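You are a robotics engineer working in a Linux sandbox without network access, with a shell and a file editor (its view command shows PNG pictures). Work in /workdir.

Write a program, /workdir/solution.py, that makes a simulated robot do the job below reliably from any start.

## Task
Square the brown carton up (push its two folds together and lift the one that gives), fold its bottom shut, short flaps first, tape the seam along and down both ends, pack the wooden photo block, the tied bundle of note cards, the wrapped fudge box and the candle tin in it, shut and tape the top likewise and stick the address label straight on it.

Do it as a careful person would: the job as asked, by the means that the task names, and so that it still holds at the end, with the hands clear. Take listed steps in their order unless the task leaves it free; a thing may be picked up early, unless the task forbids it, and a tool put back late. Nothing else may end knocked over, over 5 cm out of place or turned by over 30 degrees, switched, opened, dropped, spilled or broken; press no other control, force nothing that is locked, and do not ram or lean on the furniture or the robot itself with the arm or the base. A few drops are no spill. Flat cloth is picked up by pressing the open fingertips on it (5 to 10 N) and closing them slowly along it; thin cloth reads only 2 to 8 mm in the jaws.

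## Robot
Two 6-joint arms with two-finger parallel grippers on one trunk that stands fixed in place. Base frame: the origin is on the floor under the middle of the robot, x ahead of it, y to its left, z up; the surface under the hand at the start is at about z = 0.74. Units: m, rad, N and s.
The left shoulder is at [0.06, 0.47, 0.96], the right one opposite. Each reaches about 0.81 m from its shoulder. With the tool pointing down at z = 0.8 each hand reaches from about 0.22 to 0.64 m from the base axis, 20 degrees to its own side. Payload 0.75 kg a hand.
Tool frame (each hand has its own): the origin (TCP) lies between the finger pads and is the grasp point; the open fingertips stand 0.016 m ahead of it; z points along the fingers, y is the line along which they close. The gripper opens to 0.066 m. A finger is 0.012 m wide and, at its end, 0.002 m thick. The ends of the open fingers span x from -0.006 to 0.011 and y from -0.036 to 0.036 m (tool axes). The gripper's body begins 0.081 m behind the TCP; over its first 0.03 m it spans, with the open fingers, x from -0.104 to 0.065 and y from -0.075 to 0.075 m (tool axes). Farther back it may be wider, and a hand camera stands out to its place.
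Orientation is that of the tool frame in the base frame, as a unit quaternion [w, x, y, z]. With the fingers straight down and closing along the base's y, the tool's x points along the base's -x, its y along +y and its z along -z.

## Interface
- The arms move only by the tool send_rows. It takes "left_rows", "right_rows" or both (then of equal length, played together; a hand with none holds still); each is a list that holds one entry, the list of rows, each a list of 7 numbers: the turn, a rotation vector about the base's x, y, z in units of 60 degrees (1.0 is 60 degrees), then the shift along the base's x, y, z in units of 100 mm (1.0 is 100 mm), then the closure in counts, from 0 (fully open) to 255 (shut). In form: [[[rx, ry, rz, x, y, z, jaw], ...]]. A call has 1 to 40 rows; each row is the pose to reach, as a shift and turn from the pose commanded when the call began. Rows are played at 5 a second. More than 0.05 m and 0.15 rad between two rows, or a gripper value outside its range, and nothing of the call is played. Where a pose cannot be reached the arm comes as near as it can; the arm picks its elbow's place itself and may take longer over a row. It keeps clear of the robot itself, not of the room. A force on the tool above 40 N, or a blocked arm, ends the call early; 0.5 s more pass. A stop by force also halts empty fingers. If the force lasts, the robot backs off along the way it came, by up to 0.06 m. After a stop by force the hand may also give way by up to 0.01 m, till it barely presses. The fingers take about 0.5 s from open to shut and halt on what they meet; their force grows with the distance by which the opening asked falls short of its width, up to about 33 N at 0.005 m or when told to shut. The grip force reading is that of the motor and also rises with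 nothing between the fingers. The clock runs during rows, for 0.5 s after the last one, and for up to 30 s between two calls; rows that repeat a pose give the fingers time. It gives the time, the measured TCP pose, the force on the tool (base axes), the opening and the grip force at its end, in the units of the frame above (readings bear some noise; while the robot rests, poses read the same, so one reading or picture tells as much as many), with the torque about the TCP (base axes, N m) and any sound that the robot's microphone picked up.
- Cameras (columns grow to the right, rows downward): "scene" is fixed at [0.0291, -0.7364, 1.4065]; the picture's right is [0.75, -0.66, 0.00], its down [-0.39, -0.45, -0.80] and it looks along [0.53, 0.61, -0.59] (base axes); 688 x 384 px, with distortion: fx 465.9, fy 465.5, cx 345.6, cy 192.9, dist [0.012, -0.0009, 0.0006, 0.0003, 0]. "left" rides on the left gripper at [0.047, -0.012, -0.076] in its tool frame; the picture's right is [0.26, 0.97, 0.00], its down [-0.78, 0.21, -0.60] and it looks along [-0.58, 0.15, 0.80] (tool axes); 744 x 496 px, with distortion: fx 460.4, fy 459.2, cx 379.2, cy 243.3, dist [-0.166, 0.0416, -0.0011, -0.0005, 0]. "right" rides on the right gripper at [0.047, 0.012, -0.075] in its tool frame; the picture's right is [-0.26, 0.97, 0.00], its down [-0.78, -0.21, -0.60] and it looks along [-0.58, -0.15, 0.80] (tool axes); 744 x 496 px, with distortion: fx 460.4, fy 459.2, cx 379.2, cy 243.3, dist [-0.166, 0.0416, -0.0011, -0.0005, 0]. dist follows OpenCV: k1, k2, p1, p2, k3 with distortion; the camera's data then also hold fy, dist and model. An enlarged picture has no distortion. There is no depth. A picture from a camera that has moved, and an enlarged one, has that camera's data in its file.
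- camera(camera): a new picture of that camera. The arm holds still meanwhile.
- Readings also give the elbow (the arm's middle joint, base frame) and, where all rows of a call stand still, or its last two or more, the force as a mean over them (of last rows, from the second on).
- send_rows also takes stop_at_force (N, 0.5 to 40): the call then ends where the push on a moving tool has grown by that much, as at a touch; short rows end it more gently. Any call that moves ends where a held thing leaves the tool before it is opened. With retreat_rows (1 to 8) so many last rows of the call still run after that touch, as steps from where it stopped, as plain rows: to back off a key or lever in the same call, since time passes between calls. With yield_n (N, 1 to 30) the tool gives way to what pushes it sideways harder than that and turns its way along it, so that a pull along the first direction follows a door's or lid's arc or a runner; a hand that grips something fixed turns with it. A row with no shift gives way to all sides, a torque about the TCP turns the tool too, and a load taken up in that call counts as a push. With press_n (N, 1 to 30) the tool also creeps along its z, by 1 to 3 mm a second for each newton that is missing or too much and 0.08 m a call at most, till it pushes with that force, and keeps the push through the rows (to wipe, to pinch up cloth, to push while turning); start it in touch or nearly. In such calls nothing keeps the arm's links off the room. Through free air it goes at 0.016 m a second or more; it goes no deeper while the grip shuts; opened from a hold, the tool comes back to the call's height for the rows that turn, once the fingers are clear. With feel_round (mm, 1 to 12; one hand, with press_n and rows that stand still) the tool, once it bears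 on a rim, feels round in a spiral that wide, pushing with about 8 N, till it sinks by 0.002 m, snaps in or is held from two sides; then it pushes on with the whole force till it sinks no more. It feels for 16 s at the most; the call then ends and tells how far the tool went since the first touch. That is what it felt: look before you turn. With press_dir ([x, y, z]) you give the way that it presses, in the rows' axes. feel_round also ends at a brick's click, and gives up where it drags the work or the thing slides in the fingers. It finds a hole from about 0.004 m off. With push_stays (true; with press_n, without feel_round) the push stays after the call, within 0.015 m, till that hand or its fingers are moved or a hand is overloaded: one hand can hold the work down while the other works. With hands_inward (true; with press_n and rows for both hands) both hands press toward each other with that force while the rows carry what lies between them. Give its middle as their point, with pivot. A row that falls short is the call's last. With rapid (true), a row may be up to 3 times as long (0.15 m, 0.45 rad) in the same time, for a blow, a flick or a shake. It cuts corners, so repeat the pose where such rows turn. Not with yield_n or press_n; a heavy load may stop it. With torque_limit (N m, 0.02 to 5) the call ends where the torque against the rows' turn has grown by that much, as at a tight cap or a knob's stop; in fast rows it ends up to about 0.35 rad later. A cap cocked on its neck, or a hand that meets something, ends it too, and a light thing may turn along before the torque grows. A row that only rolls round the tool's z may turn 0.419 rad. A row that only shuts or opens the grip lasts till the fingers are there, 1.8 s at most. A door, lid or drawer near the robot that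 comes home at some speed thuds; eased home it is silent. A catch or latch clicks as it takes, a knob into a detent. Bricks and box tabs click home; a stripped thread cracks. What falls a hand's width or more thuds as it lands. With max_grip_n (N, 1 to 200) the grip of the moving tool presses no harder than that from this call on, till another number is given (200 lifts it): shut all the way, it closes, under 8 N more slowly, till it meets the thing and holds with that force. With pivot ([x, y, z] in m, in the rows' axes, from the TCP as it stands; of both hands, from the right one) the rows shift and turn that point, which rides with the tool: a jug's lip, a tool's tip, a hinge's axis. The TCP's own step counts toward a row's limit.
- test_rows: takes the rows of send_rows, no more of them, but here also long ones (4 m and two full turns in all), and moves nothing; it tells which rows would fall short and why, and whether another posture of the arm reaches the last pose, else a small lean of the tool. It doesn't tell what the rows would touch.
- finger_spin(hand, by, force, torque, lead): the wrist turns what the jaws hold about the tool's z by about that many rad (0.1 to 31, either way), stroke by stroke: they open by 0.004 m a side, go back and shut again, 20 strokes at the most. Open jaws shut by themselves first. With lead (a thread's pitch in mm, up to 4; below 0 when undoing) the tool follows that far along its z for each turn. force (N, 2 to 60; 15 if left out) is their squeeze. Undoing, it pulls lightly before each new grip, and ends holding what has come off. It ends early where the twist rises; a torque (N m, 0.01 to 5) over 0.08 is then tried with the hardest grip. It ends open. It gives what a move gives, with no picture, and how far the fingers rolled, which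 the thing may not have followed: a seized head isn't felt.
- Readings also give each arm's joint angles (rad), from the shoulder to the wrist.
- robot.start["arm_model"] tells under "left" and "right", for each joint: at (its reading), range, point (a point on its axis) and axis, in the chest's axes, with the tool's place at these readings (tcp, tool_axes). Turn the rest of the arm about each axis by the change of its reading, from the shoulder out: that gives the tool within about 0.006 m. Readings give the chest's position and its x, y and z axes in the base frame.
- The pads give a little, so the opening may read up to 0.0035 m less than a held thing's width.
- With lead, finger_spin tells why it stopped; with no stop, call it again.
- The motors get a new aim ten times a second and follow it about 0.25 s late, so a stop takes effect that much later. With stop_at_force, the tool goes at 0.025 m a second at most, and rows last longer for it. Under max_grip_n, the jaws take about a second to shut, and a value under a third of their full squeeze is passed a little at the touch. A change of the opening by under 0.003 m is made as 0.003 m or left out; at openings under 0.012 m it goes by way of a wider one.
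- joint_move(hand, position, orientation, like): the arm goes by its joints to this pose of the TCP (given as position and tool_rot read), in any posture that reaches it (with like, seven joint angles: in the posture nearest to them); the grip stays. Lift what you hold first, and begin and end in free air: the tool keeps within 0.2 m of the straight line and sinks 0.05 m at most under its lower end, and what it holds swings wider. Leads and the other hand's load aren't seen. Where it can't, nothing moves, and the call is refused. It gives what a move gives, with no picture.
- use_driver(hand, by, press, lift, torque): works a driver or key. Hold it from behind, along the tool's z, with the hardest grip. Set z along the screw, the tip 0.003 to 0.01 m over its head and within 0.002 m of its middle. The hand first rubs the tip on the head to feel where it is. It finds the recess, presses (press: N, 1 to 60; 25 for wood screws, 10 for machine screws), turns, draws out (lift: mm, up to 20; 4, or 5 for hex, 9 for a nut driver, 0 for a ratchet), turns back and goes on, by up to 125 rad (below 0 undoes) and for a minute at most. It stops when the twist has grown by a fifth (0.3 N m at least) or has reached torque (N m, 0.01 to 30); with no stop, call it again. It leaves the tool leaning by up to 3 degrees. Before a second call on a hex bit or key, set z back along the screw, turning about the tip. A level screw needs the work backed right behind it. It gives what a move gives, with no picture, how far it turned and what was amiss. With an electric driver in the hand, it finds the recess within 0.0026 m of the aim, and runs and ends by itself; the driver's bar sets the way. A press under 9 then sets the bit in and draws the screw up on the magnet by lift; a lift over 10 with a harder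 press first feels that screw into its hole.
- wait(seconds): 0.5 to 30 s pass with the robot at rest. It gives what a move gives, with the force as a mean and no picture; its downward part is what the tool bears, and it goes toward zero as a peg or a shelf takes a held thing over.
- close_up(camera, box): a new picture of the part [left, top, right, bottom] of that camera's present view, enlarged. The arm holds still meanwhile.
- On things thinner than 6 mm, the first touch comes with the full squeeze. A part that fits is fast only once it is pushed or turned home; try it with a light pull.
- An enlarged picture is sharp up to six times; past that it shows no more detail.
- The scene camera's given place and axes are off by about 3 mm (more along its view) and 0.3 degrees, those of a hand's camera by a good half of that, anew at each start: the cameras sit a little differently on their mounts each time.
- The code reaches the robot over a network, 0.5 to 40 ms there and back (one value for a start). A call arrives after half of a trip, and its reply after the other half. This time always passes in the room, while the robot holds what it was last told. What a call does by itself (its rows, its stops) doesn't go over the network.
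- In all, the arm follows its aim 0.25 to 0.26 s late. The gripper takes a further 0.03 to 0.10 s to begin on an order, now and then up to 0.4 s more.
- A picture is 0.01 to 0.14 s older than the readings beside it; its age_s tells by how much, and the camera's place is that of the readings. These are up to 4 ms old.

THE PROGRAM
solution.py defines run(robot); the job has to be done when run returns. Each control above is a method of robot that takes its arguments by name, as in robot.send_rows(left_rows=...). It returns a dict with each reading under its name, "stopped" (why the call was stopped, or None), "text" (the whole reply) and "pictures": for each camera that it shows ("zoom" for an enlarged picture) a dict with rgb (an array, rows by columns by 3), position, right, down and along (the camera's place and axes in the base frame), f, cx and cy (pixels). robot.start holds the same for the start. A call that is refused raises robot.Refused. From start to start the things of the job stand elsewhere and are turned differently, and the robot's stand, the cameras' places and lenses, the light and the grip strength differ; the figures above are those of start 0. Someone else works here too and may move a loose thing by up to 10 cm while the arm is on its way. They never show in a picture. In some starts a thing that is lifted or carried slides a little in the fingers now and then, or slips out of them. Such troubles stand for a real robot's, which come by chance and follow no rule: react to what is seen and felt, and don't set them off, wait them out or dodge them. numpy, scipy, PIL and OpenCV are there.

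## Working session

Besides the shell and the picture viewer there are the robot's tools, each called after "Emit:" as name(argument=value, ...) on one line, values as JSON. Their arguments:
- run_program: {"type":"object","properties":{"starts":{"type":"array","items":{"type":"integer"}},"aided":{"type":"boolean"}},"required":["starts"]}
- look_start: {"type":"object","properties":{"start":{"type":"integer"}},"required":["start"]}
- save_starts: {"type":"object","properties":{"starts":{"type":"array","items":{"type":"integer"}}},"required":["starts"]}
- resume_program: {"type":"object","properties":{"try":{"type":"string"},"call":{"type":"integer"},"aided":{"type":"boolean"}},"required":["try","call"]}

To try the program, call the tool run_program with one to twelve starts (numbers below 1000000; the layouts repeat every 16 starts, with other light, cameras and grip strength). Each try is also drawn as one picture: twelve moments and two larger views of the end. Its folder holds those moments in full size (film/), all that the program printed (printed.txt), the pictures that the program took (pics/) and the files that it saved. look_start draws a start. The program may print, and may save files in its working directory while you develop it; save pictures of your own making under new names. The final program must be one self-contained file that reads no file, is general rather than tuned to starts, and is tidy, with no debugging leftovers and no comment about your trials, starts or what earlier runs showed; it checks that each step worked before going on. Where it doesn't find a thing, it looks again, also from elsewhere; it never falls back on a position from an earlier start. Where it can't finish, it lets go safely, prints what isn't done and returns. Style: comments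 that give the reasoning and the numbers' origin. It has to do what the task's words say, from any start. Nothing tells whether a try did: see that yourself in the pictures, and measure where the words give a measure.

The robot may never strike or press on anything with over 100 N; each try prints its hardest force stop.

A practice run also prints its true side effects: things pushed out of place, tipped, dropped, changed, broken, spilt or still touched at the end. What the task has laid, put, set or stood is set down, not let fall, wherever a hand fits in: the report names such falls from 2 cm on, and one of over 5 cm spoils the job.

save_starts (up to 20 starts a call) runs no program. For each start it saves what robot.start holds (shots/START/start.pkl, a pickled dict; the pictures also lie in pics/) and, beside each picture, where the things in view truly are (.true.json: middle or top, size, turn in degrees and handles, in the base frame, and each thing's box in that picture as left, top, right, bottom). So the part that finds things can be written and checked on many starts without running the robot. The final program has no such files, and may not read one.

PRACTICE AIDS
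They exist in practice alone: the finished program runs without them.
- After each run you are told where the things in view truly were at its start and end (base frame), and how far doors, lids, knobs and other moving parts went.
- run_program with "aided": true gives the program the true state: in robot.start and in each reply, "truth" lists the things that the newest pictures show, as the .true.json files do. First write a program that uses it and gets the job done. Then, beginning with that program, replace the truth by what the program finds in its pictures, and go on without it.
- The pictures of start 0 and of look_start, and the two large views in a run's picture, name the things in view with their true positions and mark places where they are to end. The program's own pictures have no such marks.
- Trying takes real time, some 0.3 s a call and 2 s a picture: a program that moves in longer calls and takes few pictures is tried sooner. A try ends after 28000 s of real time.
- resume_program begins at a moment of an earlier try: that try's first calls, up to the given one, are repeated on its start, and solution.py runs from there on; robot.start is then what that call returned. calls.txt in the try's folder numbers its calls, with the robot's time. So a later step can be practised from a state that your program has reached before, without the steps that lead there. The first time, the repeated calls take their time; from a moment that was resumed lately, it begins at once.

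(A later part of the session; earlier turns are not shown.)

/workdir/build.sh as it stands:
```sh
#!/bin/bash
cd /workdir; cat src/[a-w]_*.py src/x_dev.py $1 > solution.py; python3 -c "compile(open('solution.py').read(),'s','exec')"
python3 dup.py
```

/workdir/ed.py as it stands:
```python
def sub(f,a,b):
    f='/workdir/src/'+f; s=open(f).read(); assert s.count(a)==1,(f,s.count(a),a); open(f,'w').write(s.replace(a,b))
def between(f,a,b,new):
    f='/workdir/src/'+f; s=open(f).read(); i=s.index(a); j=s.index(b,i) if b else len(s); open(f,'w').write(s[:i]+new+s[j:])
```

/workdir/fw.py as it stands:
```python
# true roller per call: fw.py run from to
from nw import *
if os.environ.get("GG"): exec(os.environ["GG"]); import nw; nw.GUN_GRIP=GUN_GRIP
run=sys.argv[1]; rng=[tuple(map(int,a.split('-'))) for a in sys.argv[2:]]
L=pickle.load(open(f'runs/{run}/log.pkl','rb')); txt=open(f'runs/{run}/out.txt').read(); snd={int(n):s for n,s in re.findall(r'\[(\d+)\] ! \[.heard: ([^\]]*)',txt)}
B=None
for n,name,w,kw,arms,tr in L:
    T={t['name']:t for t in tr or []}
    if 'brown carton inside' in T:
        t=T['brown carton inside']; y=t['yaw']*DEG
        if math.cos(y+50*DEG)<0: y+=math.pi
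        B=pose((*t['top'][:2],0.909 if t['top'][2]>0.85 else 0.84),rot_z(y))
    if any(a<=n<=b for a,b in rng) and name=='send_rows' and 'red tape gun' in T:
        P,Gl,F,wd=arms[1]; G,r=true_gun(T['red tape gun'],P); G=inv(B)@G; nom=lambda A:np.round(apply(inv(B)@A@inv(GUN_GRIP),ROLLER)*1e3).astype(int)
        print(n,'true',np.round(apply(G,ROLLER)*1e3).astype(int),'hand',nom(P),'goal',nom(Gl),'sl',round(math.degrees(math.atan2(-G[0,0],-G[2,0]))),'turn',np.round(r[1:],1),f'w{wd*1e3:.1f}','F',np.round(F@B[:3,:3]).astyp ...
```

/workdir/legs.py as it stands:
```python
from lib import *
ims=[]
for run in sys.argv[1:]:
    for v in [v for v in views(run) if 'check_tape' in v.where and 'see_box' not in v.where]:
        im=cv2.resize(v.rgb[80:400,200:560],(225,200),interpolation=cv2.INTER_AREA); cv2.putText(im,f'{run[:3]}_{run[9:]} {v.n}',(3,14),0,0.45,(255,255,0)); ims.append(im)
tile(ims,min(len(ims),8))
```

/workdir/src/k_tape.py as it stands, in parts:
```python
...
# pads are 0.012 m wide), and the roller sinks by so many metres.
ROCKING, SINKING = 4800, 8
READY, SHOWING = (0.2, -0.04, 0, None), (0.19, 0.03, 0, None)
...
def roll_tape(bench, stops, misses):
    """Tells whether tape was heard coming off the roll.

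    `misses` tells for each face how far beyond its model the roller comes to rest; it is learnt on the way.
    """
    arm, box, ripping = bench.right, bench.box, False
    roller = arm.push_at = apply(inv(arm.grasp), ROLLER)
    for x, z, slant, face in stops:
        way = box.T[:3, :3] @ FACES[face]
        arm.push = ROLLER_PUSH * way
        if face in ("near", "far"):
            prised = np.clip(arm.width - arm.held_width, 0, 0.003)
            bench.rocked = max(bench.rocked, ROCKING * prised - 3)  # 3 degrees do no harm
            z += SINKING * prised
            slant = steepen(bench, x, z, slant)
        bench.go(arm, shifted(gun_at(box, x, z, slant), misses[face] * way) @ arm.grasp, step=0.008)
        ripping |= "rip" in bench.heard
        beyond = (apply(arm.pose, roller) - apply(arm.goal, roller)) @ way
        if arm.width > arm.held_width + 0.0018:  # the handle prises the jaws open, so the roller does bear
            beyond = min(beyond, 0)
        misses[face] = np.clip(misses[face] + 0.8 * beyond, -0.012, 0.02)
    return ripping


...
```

Emit:
resume_program(try="103_start96", call=218, aided=true)

```text
start 96: the program ran to its end; ended at 1065 s after 180 calls; force stops 0; side effects: none; picture: runs/104_start96/film.png
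truly, at the start (base frame, m): brown carton middle [0.433, -0.187, 0.742], turned -98.0 degrees; wooden photo block middle [0.381, 0.142, 0.752], turned -179.0 degrees; brown carton inside top [0.391, -0.181, 0.813], turned -98.0 degrees; tied bundle of note cards middle [0.4, 0.016, 0.75], turned -112.0 degrees; wrapped fudge box middle [0.485, 0.18, 0.757], turned 86.0 degrees; candle tin middle [0.301, -0.026, 0.757], turned -81.0 degrees; address label middle [0.538, 0.02, 0.815], turned -74.0 degrees; label feeder middle [0.563, 0.027, 0.777], turned -74.0 degrees; brown carton left bottom flap middle [0.358, -0.146, 0.748], turned to 0.0 degrees (shut 90.0, open 0.0); brown carton front bottom flap middle [0.35, -0.175, 0.742], turned to 0.0 degrees (shut 90.0, open 0.0); brown carton left wall middle [0.437, -0.157, 0.748], turned to 2.0 degrees (shut 90.0, open 0.0); brown carton back bottom flap middle [0.33, -0.314, 0.751], turned to 0.0 degrees (shut 90.0, open 0.0); brown carton right bottom flap middle [0.329, -0.344, 0.744], turned to -0.0 degrees (shut 90.0, open 0.0); brown carton back wall middle [0.413, -0.326, 0.751], turned to 178.0 degrees (shut 90.0, open 0.0); brown carton left top flap middle [0.516, -0.169, 0.748], turned to 0.0 degrees (shut 90.0, open 0.0); brown carton right wall middle [0.408, -0.356, 0.744], turned to 2.0 degrees (shut 90.0, open 0.0)
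truly, at the end (base frame, m): brown carton middle [0.308, -0.153, 0.859], turned -48.0 degrees; wooden photo block middle [0.381, 0.142, 0.752], turned -179.0 degrees; brown carton inside top [0.361, -0.105, 0.901], turned -48.0 degrees; tied bundle of note cards middle [0.327, 0.216, 0.75], turned -89.0 degrees; wrapped fudge box middle [0.485, 0.18, 0.757], turned 86.0 degrees; candle tin middle [0.58, 0.217, 0.757], turned 54.0 degrees; address label middle [0.538, 0.02, 0.815], turned -74.0 degrees; brown carton right wall middle [0.431, -0.181, 0.859], turned to 88.9 degrees (shut 90.0, open 0.0); brown carton right bottom flap middle [0.407, -0.154, 0.903], turned to 90.0 degrees (shut 90.0, open 0.0); brown carton left wall middle [0.294, -0.03, 0.859], turned to 88.9 degrees (shut 90.0, open 0.0); brown carton left bottom flap middle [0.317, -0.057, 0.903], turned to 90.0 degrees (shut 90.0, open 0.0); carton leaflet middle [0.718, -0.276, 0.873], turned -88.0 degrees; brown carton front bottom flap middle [0.334, -0.129, 0.907], turned to 90.0 degrees (shut 90.0, open 0.0); brown carton right top flap middle [0.431, -0.181, 0.779], turned to -0.0 degrees (shut 90.0, open 0.0); brown carton left top flap middle [0.294, -0.03, 0.779], turned to 0.0 degrees (shut 90.0, open 0.0); brown carton back bottom flap middle [0.39, -0.082, 0.907], turned to 90.3 degrees (shut 90.0, open 0.0)
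truly, parts that move: brown carton left bottom flap turns from 90 (shut) to 0 (open) degrees: 0 at the start, 0 to 148.3 on the way, 90 at the end; brown carton front bottom flap turns from 90 (shut) to 0 (open) degrees: 0 at the start, 0 to 90.3 on the way, 90 at the end; brown carton left wall turns from 90 (shut) to 0 (open) degrees: 2 at the start, 2 to 132.1 on the way, 88.9 at the end; brown carton back bottom flap turns from 90 (shut) to 0 (open) degrees: 0 at the start, 0 to 90.4 on the way, 90.3 at the end; brown carton right bottom flap turns from 90 (shut) to 0 (open) degrees: -0 at the start, -0.3 to 148.4 on the way, 90 at the end; brown carton back wall turns from 90 (shut) to 0 (open) degrees: 178 at the start, 47.9 to 178 on the way, 91.1 at the end; brown carton left top flap turns from 90 (shut) to 0 (open) degrees: 0 at the start, 0 to 0 on the way, 0 at the end; brown carton right wall turns from 90 (shut) to 0 (open) degrees: 2 at the start, 2 to 132.1 on the way, 88.9 at the end
```

```bash
cd /workdir; export OMP_NUM_THREADS=1; grep -vE "saw (photo|fudge|candle|note)|NOT (candle|tape gun)" runs/104_start96/out.txt | cut -c1-160; python fw.py 104_start96 249-290 | awk '{print}' | cut -c1-150; python legs.py 104_start96
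```

```text
[225]   saw tape gun [ 0.628 -0.651 -4.463] sup 0.91 col 2.46 err [-4.2 -1.3] -0.5 @confirm<take_gun<tape_once
[232]   right holds tape gun w=0.023
[240]   saw box [ 0.356 -0.098] [-50.  89.  89.  91.  53.  54.] sup 0.89 err [1.2 0.1] 0.2 | bb=52 fb=52 lb=88 lw=89 rb=88 @find<see_box<lay_tape
[246]   gun roller off [  8.3  -2.7 -16. ] w=0.0218
[251] ! ['heard: rip'] @ roll_tape<lay_tape
[258] ! ['heard: snap, rip'] @ roll_tape<lay_tape
[260] ! ['heard: rip, rip'] @ roll_tape<lay_tape
[271] ! ['heard: snap, rip'] @ roll_tape<lay_tape
[287] ! ['heard: snap'] @ roll_tape<lay_tape
[307]   saw box [ 0.356 -0.098] [-49.  89.  90.  90.  90.  90.] sup 0.80 err [0.5 1.6] 0.3 | bb=90 fb=90 lb=90 lw=89 rb=90 @find<see_box<check_tape
[312] RETRY: the tape isn't on the far end
[318]   saw tape gun [ 0.636 -0.658 -5.578] sup 0.93 col 2.58 err [-3.9 -2.5] -0.6 @find<seek<fetch_gun
[320]   saw tape gun [ 0.636 -0.658 -5.128] sup 0.91 col 2.48 err [-4.1 -1.6] -0.1 @confirm<take_gun<tape_once
[325]   right holds tape gun w=0.0232
[333]   saw box [ 0.359 -0.101] [-49.  89.  90.  90.  90.  90.] sup 0.75 err [ 2.7 -0.7] 0.3 | bb=90 fb=90 lb=90 lw=89 rb=90 @find<see_box<lay_tape
[339]   gun roller off [  5.8  -2.1 -14.8] w=0.0218
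[344] ! ['heard: rip'] @ roll_tape<lay_tape
[372] ! ['heard: snap'] @ roll_tape<lay_tape
[392]   saw box [ 0.363 -0.104] [-48.  89.  90.  90.  90.  90.] sup 0.80 err [1.8 1.1] 0.4 | bb=90 fb=90 lb=90 lw=89 rb=90 @find<see_box<check_tape
[398] spy  [  0.361  -0.105 -48.   ] bb=90 fb=90 lb=90 lw=89 rb=90
   tape_seam done, cpu 50
== mark 8 call 398 t 1065
END
249 true [200  -1 -48] hand [202 -16 -37] goal [203 -14 -32] sl 1 turn [ 5.4 -0.5] w21.8 F [ 0  0 -3] box [355 -98] 
250 true [139   1 -55] hand [148 -16 -47] goal [149 -14 -46] sl 45 turn [5.6 0. ] w21.8 F [-3 -4 -3] box [355 -98] 
251 true [118   0 -76] hand [115 -16 -47] goal [124 -14 -47] sl 42 turn [5.3 7.4] w23.2 F [4 0 0] box [355 -98] rip'
252 true [118  -2 -82] hand [109 -15 -35] goal [117 -14 -33] sl 45 turn [ 4.3 13.1] w24.9 F [ 1 -2 -1] box [355 -98] 
253 true [117  -2 -81] hand [109 -15 -25] goal [117 -14 -21] sl 49 turn [ 4.7 15.8] w26.0 F [ 1 -3 -2] box [355 -98] 
254 true [117  -3 -60] hand [111 -15  -3] goal [117 -14   3] sl 50 turn [ 4.3 16. ] w26.0 F [ 4  0 -9] box [355 -98] 
255 true [117  -3 -40] hand [110 -16  18] goal [117 -14  25] sl 50 turn [ 4.3 16.3] w26.0 F [ 4  0 -9] box [355 -98] 
256 true [117  -5  10] hand [124 -15  31] goal [124 -14  35] sl 29 turn [3.9 1.6] w22.1 F [ 1  0 -8] box [355 -98] 
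257 true [87 -7  7] hand [ 91 -16  29] goal [ 93 -15  32] sl 19 turn [3.1 1.4] w21.8 F [ 2  5 -5] box [355 -98] 
258 true [89 -5  6] hand [ 99 -11  24] goal [ 93 -15  19] sl 21 turn [ 2.1 -0.8] w22.1 F [4 2 9] box [355 -98] snap, rip'
259 true [87 -7  7] hand [100 -14  23] goal [ 93 -15  23] sl 21 turn [ 2.9 -1.5] w22.1 F [2 1 0] box [355 -98] 
260 true [ 54 -10   7] hand [ 65 -15  24] goal [ 63 -15  24] sl 12 turn [ 2.1 -2. ] w22.1 F [2 4 2] box [355 -98] rip, rip'
261 true [26  2  7] hand [36  6 24] goal [34  4 25] sl 5 turn [-0.2 -2.3] w22.1 F [ 1 -4  3] box [355 -98] 
262 true [26  0  6] hand [35  6 25] goal [34  4 25] sl 5 turn [-1.  -2.2] w22.1 F [ 1 -4  2] box [355 -98] 
263 true [26  0  6] hand [35  6 25] goal [34  4 25] sl 5 turn [-0.9 -2.4] w22.1 F [ 1 -2  2] box [355 -98] 
264 true [26  0  6] hand [35  6 25] goal [34  4 25] sl 5 turn [-0.9 -2.4] w22.1 F [ 1 -2  2] box [355 -98] 
265 true [26  2  6] hand [35  6 25] goal [34  4 25] sl 5 turn [-0.5 -2. ] w22.1 F [ 1 -2  3] box [355 -98] 
266 true [0 1 8] hand [-5  7 27] goal [-8  4 25] sl -13 turn [-1.   0.5] w21.8 F [ 2 -3  4] box [355 -98] 
267 true [-37  -3   9] hand [-49   4  25] goal [-51   4  27] sl -32 turn [-1.1  0.9] w21.8 F [ 4 -3  2] box [355 -98] 
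268 true [-76  -5  12] hand [-101    3   15] goal [-99   4  24] sl -57 turn [-1.6  3.6] w22.1 F [ 4 -4 -1] box [355 -98] 
269 true [-111   -5    9] hand [-130    3   18] goal [-129    3   19] sl -60 turn [-1.5  0.8] w21.8 F [ 6 -3 -3] box [355 -98] 
270 true [-112   -4  -27] hand [-130    3  -17] goal [-129    3  -15] sl -61 turn [-1.4  0.2] w21.8 F [-1  1 -2] box [355 -98] 
271 true [-106    1  -42] hand [-115    7  -13] goal [-122    3  -17] sl -68 turn [-1.2 -6.9] w23.2 F [ 1 -3 -1] box [355 -98] snap, rip'
272 true [-106    0  -45] hand [-110    5   -7] goal [-117    4   -5] sl -66 turn [ -0.9 -10.2] w24.1 F [-9  4 -6] box [355 -98] 
273 true [-105    0  -46] hand [-110    5  -10] goal [-117    4  -12] sl -66 turn [-0.8 -9.8] w24.1 F [-4 -1 -1] box [355 -98] 
274 true [-105    1  -63] hand [-108    5  -26] goal [-116    4  -27] sl -63 turn [-0.6 -9.6] w24.1 F [-10   3  -6] box [355 -98] 
275 true [-107    2  -66] hand [-101    6  -27] goal [-115    4  -26] sl -52 turn [ -0.4 -10.6] w24.4 F [-8  3 -6] box [355 -98] 
276 true [-106    1  -66] hand [-97   7 -27] goal [-115    4  -24] sl -48 turn [ -0.8 -11. ] w24.6 F [-7  4 -7] box [355 -98] 
277 true [-106    3  -65] hand [-94   7 -25] goal [-114    4  -22] sl -44 turn [ -0.3 -11.2] w24.6 F [-7  4 -8] box [355 -98] 
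278 true [-108    3  -63] hand [-92   7 -24] goal [-114    4  -21] sl -40 turn [ -0.5 -11.7] w24.6 F [-7  5 -7] box [355 -98] 
279 true [-108    4  -61] hand [-91   7 -24] goal [-113    4  -21] sl -37 turn [ -0.1 -10.9] w24.6 F [-7  4 -6] box [355 -98] 
280 true [-110    6  -58] hand [-90   7 -22] goal [-113    4  -21] sl -33 turn [  0.1 -11.3] w24.6 F [-7  4 -6] box [355 -98] 
281 true [-106    2  -56] hand [-97   8 -14] goal [-115    4  -13] sl -50 turn [ -0.9 -11.8] w24.9 F [ 3 -4 -3] box [355 -98] 
282 true [-105    3  -56] hand [-94   7 -15] goal [-115    4  -11] sl -48 turn [ -0.3 -11.4] w24.9 F [-6  4 -7] box [355 -98] 
283 true [-106    3  -53] hand [-92   7 -13] goal [-114    4  -11] sl -44 turn [ -0.5 -11.8] w24.9 F [-7  4 -7] box [355 -98] 
284 true [-107    4  -51] hand [-90   8 -11] goal [-114    4  -11] sl -40 turn [ -0.4 -12. ] w24.9 F [-6  4 -6] box [355 -98] 
285 true [-108    3  -50] hand [-89   8 -13] goal [-113    4  -10] sl -36 turn [ -0.8 -11.7] w24.9 F [-7  4 -6] box [355 -98] 
286 true [-110    5  -50] hand [-88   7 -13] goal [-113    4  -10] sl -32 turn [ -0.2 -11.9] w24.9 F [-6  4 -6] box [355 -98] 
287 true [-106    5  -44] hand [-96   7  -2] goal [-115    4   -2] sl -50 turn [  0.1 -11.7] w24.9 F [ 4 -4 -2] box [355 -98] snap'
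288 true [-167   -3  -82] hand [-142    2  -48] goal [-142    3  -42] sl -27 turn [ -0.7 -11.6] w24.9 F [-6  4 -7] box [355 -98] 
289 true [-174    5   19] hand [-160    3   43] goal [-159    3   48] sl -10 turn [ 1.6 -5.3] w23.0 F [-1  1 -7] box [355 -98] 
290 true [-175    6   19] hand [-161    3   44] goal [-159    3   48] sl -9 turn [ 1.6 -5.3] w23.0 F [-1  1 -8] box [355 -98] 
```

View /workdir/v/m.png

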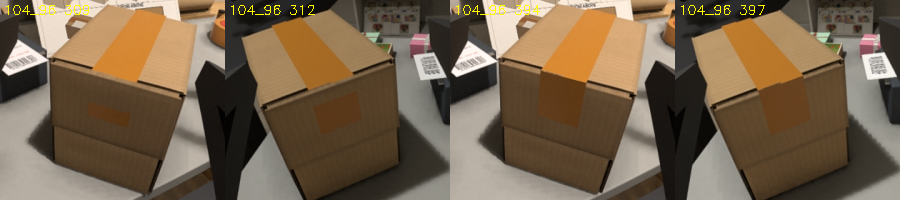

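```bash
cd /workdir; export OMP_NUM_THREADS=1; python fw.py 104_start96 343-351 358-373 | cut -c1-150; for r in runs/103_start*; do echo $r $(grep -E "heard|gun roller" $r/out.txt | grep -E "roll_tape|gun roller" | sed -E "s/^\[([0-9]+)\] +gun roller.*/\n   \1 >/; s/^\[([0-9]+)\] ! \['heard: ([^']*)'.*/\1:\2;/" ); done
```

```text
343 true [141   4 -56] hand [148 -13 -50] goal [148 -12 -48] sl 44 turn [5.9 0.3] w21.8 F [-3 -2 -1] box [ 356 -100] 
344 true [121   0 -78] hand [117 -11 -48] goal [124 -13 -49] sl 51 turn [3.9 8.4] w23.8 F [ 3 -2  0] box [ 356 -100] rip'
345 true [120  -2 -75] hand [115 -13 -33] goal [124 -13 -30] sl 52 turn [ 4.2 12.3] w24.6 F [ 0 -2 -2] box [ 356 -100] 
346 true [120  -3 -70] hand [116 -14 -27] goal [124 -13 -23] sl 53 turn [ 4.2 12.3] w24.6 F [  4   1 -10] box [ 356 -100] 
347 true [121  -3 -47] hand [117 -14  -4] goal [124 -13   1] sl 54 turn [ 4.  12.3] w24.9 F [ 4  0 -9] box [ 356 -100] 
348 true [120  -4 -23] hand [117 -14  19] goal [124 -13  24] sl 55 turn [ 3.8 12.4] w24.9 F [ 3 -1 -8] box [ 356 -100] 
349 true [118  -2  16] hand [123 -14  29] goal [124 -13  33] sl 29 turn [4.3 0.9] w21.8 F [ 0 -1 -7] box [ 356 -100] 
350 true [89 -2 13] hand [ 92 -14  27] goal [ 93 -13  29] sl 19 turn [4.5 1. ] w21.8 F [ 2  5 -5] box [ 356 -100] 
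351 true [93 -6  7] hand [ 99 -10  18] goal [ 93 -13  16] sl 20 turn [ 1.9 -0.5] w21.8 F [3 2 8] box [ 356 -100] 
358 true [29  1  8] hand [35  7 18] goal [35  5 18] sl 4 turn [-0.9 -1.3] w21.8 F [ 2 -2  2] box [ 356 -100] 
359 true [ 0 -1  8] hand [-3  7 19] goal [-7  5 18] sl -12 turn [-1.8  0.2] w21.8 F [ 2 -2  3] box [ 356 -100] 
360 true [-41  -4   9] hand [-49   5  18] goal [-49   4  19] sl -32 turn [-2.   0.9] w21.8 F [ 3 -2  3] box [ 356 -100] 
361 true [-79  -6  11] hand [-96   4   9] goal [-95   4  17] sl -57 turn [-2.2  3.7] w22.4 F [ 5 -2  0] box [ 356 -100] 
362 true [-118   -6    8] hand [-128    4   15] goal [-126    4   17] sl -60 turn [-2.3  0. ] w21.8 F [ 6 -4 -4] box [ 356 -100] 
363 true [-116   -5  -25] hand [-126    3  -18] goal [-126    4  -17] sl -62 turn [-1.9 -0. ] w21.8 F [ 0  0 -1] box [ 356 -100] 
364 true [-101   -2  -29] hand [-109    7  -16] goal [-118    4  -18] sl -73 turn [-2.2 -2.9] w22.4 F [ 2 -2 -2] box [ 356 -100] 
365 true [-100   -6  -34] hand [-104    5  -15] goal [-110    4  -13] sl -71 turn [-2.6 -5.2] w23.0 F [-9  3 -6] box [ 356 -100] 
366 true [-100   -4  -42] hand [-103    5  -19] goal [-105    4  -22] sl -70 turn [-2.2 -6.1] w23.0 F [-7  0 -1] box [ 356 -100] 
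367 true [-100   -3  -62] hand [-100    6  -36] goal [-103    4  -37] sl -65 turn [-2.1 -7.2] w23.5 F [-9  3 -6] box [ 356 -100] 
368 true [-102   -1  -63] hand [-90   7 -32] goal [-100    4  -33] sl -53 turn [-1.9 -9.9] w24.4 F [-9  3 -6] box [ 356 -100] 
369 true [-102    0  -64] hand [-83   6 -29] goal [-99   4 -26] sl -47 turn [ -1.4 -11.8] w24.9 F [-7  5 -8] box [ 356 -100] 
370 true [-102   -1  -59] hand [-80   6 -25] goal [-99   4 -22] sl -43 turn [ -1.6 -12.1] w24.9 F [-7  4 -7] box [ 356 -100] 
371 true [-102    0  -58] hand [-79   7 -26] goal [-99   4 -22] sl -40 turn [ -1.5 -11.9] w24.9 F [-6  3 -7] box [ 356 -100] 
372 true [-104    0  -56] hand [-78   7 -25] goal [-98   4 -22] sl -35 turn [ -1.4 -12.2] w24.9 F [-5  5 -7] box [ 356 -100] snap'
373 true [-171   -3  -73] hand [-140    3  -46] goal [-140    4  -44] sl -26 turn [ -1.1 -12.1] w24.9 F [ 5 -3 -3] box [ 356 -100] 
runs/103_start100 282 > 290:rip; 312:snap; 719 > 725:rip; 728:snap, rip; 731:rip; 747:rip, snap, rip; 749:snap;
runs/103_start101 265 > 272:rip; 294:snap; 696 > 701:rip; 703:snap, rip; 704:rip; 723:rip, snap, rip; 725:snap;
runs/103_start90 300 > 307:rip; 330:snap; 798 > 803:rip; 806:snap, rip; 808:rip; 825:rip, snap, rip; 828:snap;
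runs/103_start91 268 > 273:rip; 297:snap; 703 > 708:rip; 710:rip, snap, rip; 730:rip, snap, rip; 731:snap;
runs/103_start92 291 > 299:rip; 321:snap; 737 > 742:rip; 744:rip, snap, rip; 764:rip, snap, rip; 766:snap;
runs/103_start93 281 > 288:rip; 311:snap; 728 > 733:rip; 735:snap, rip; 736:rip; 756:snap, rip; 758:snap;
runs/103_start94 268 > 275:rip; 297:snap; 737 > 742:rip; 744:rip, snap, rip; 764:snap, rip; 766:snap;
runs/103_start95 271 > 278:rip; 301:snap; 749 > 754:rip; 756:rip, snap, rip; 776:rip, snap, rip; 778:rip, snap;
runs/103_start96 246 > 297 > 349 > 357:rip; 361:snap, rip; 363:rip; 375:snap, rip; 379:snap;
runs/103_start97 282 > 289:rip; 312:snap; 752 > 757:rip; 758:snap, rip; 759:snap, rip; 760:rip; 779:rip, snap, rip; 782:snap;
runs/103_start98 267 > 274:rip; 296:snap; 708 > 713:rip, snap, rip; 715:snap, rip; 716:rip; 735:rip, snap, rip; 737:snap;
runs/103_start99 284 > 292:rip; 315:snap; 743 > 748:rip; 750:snap, rip; 751:rip; 771:snap, rip; 773:snap;
```

```bash
cd /workdir; export OMP_NUM_THREADS=1; python - <<'E'
from ed import *
sub('k_tape.py','''            prised = np.clip(arm.width - arm.held_width, 0, 0.003)
            bench.rocked = max(bench.rocked, ROCKING * prised - 3)  # 3 degrees do no harm
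            z += SINKING * prised
''','''            prised = np.clip(arm.width - arm.held_width, 0, 0.004)
            bench.rocked = np.clip(ROCKING * prised - 3, bench.rocked, 12)  # 3 degrees do no harm
            # The tape breaks if the roller first bears over 0.035 m under the edge, so a third of the sinking
            # that is to be expected is allowed for beforehand.
            z += SINKING * max(prised, bench.rocked / ROCKING / 3)
''')
sub('k_tape.py','ROCKING, SINKING = 4800, 8','ROCKING, SINKING = 4800, 11')
sub('k_tape.py','SINKING * max(prised, bench.rocked / ROCKING / 3)','SINKING * max(prised, 0.4 * bench.rocked / ROCKING)')
sub('k_tape.py','so a third of the sinking\n            # that is','so a part of the sinking\n            # that is')
E
./build.sh; cat dall.sh; timeout 400 ./dall.sh 0 2>&1 | tail -5; ./build.sh
```

```text
#!/bin/bash
# dry run of many layouts in two processes
export OMP_NUM_THREADS=1 OPENBLAS_NUM_THREADS=1; cd /workdir
A=(); B=(); i=0; for n in "$@"; do if (( i%2 )); then B+=($n); else A+=($n); fi; i=$((i+1)); done
OUT=v/a.png python3 dry.py ${A[@]} > v/a.txt 2>&1 &
OUT=v/b.png python3 dry.py ${B[@]} > v/b.txt 2>&1; wait; cat v/a.txt v/b.txt | grep -v "right box 0.00[0-3]  @pu" | cut -c1-220
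    tile(ims,4,f=os.environ.get('OUT','/workdir/v/m.png'))
    ~~~~^^^^^^^^^^^^^^^^^^^^^^^^^^^^^^^^^^^^^^^^^^^^^^^^^^
  File "/workdir/lib.py", line 13, in tile
    H=max(i.shape[0] for i in ims);W=max(i.shape[1] for i in ims); M=np.zeros((H*((len(ims)+cols-1)//cols),W*cols,3),np.uint8)
ValueError: max() iterable argument is empty
```

```bash
cd /workdir; cat v/a.txt | cut -c1-200 | tail -8; tail -3 solution.py
```

```text
   raising (0.38, -0.48, 10, 6)
   right box 0.001  @pull_box:224<open_up:103
   raising (0.38, -0.57, 7.5, 2)
   right ease 0.025 [-0.28  0.38  1.83  2.98 -0.91 -0.11] @travel:146<grip_handle:103<take_gun:119
   right ease 0.029 [-0.28  0.41  1.84  2.97 -0.87 -0.11] @grip_handle:105<take_gun:119<tape_once:302
   right trunk 0.018  @roll_tape:220<lay_tape:257<tape_once:303
   right ease 0.022 [-0.28  0.36  1.82  2.98 -0.93 -0.12] @return_gun:143<empty_hands:71<tape_once:304
    calls 575 rows 4358 pics 69 picks 12 cpu 53
def turned(T, axis, angle, about):
    R = rot(axis, angle)
    return pose(about + R @ (T[:3, 3] - about), R @ T[:3, :3])
```

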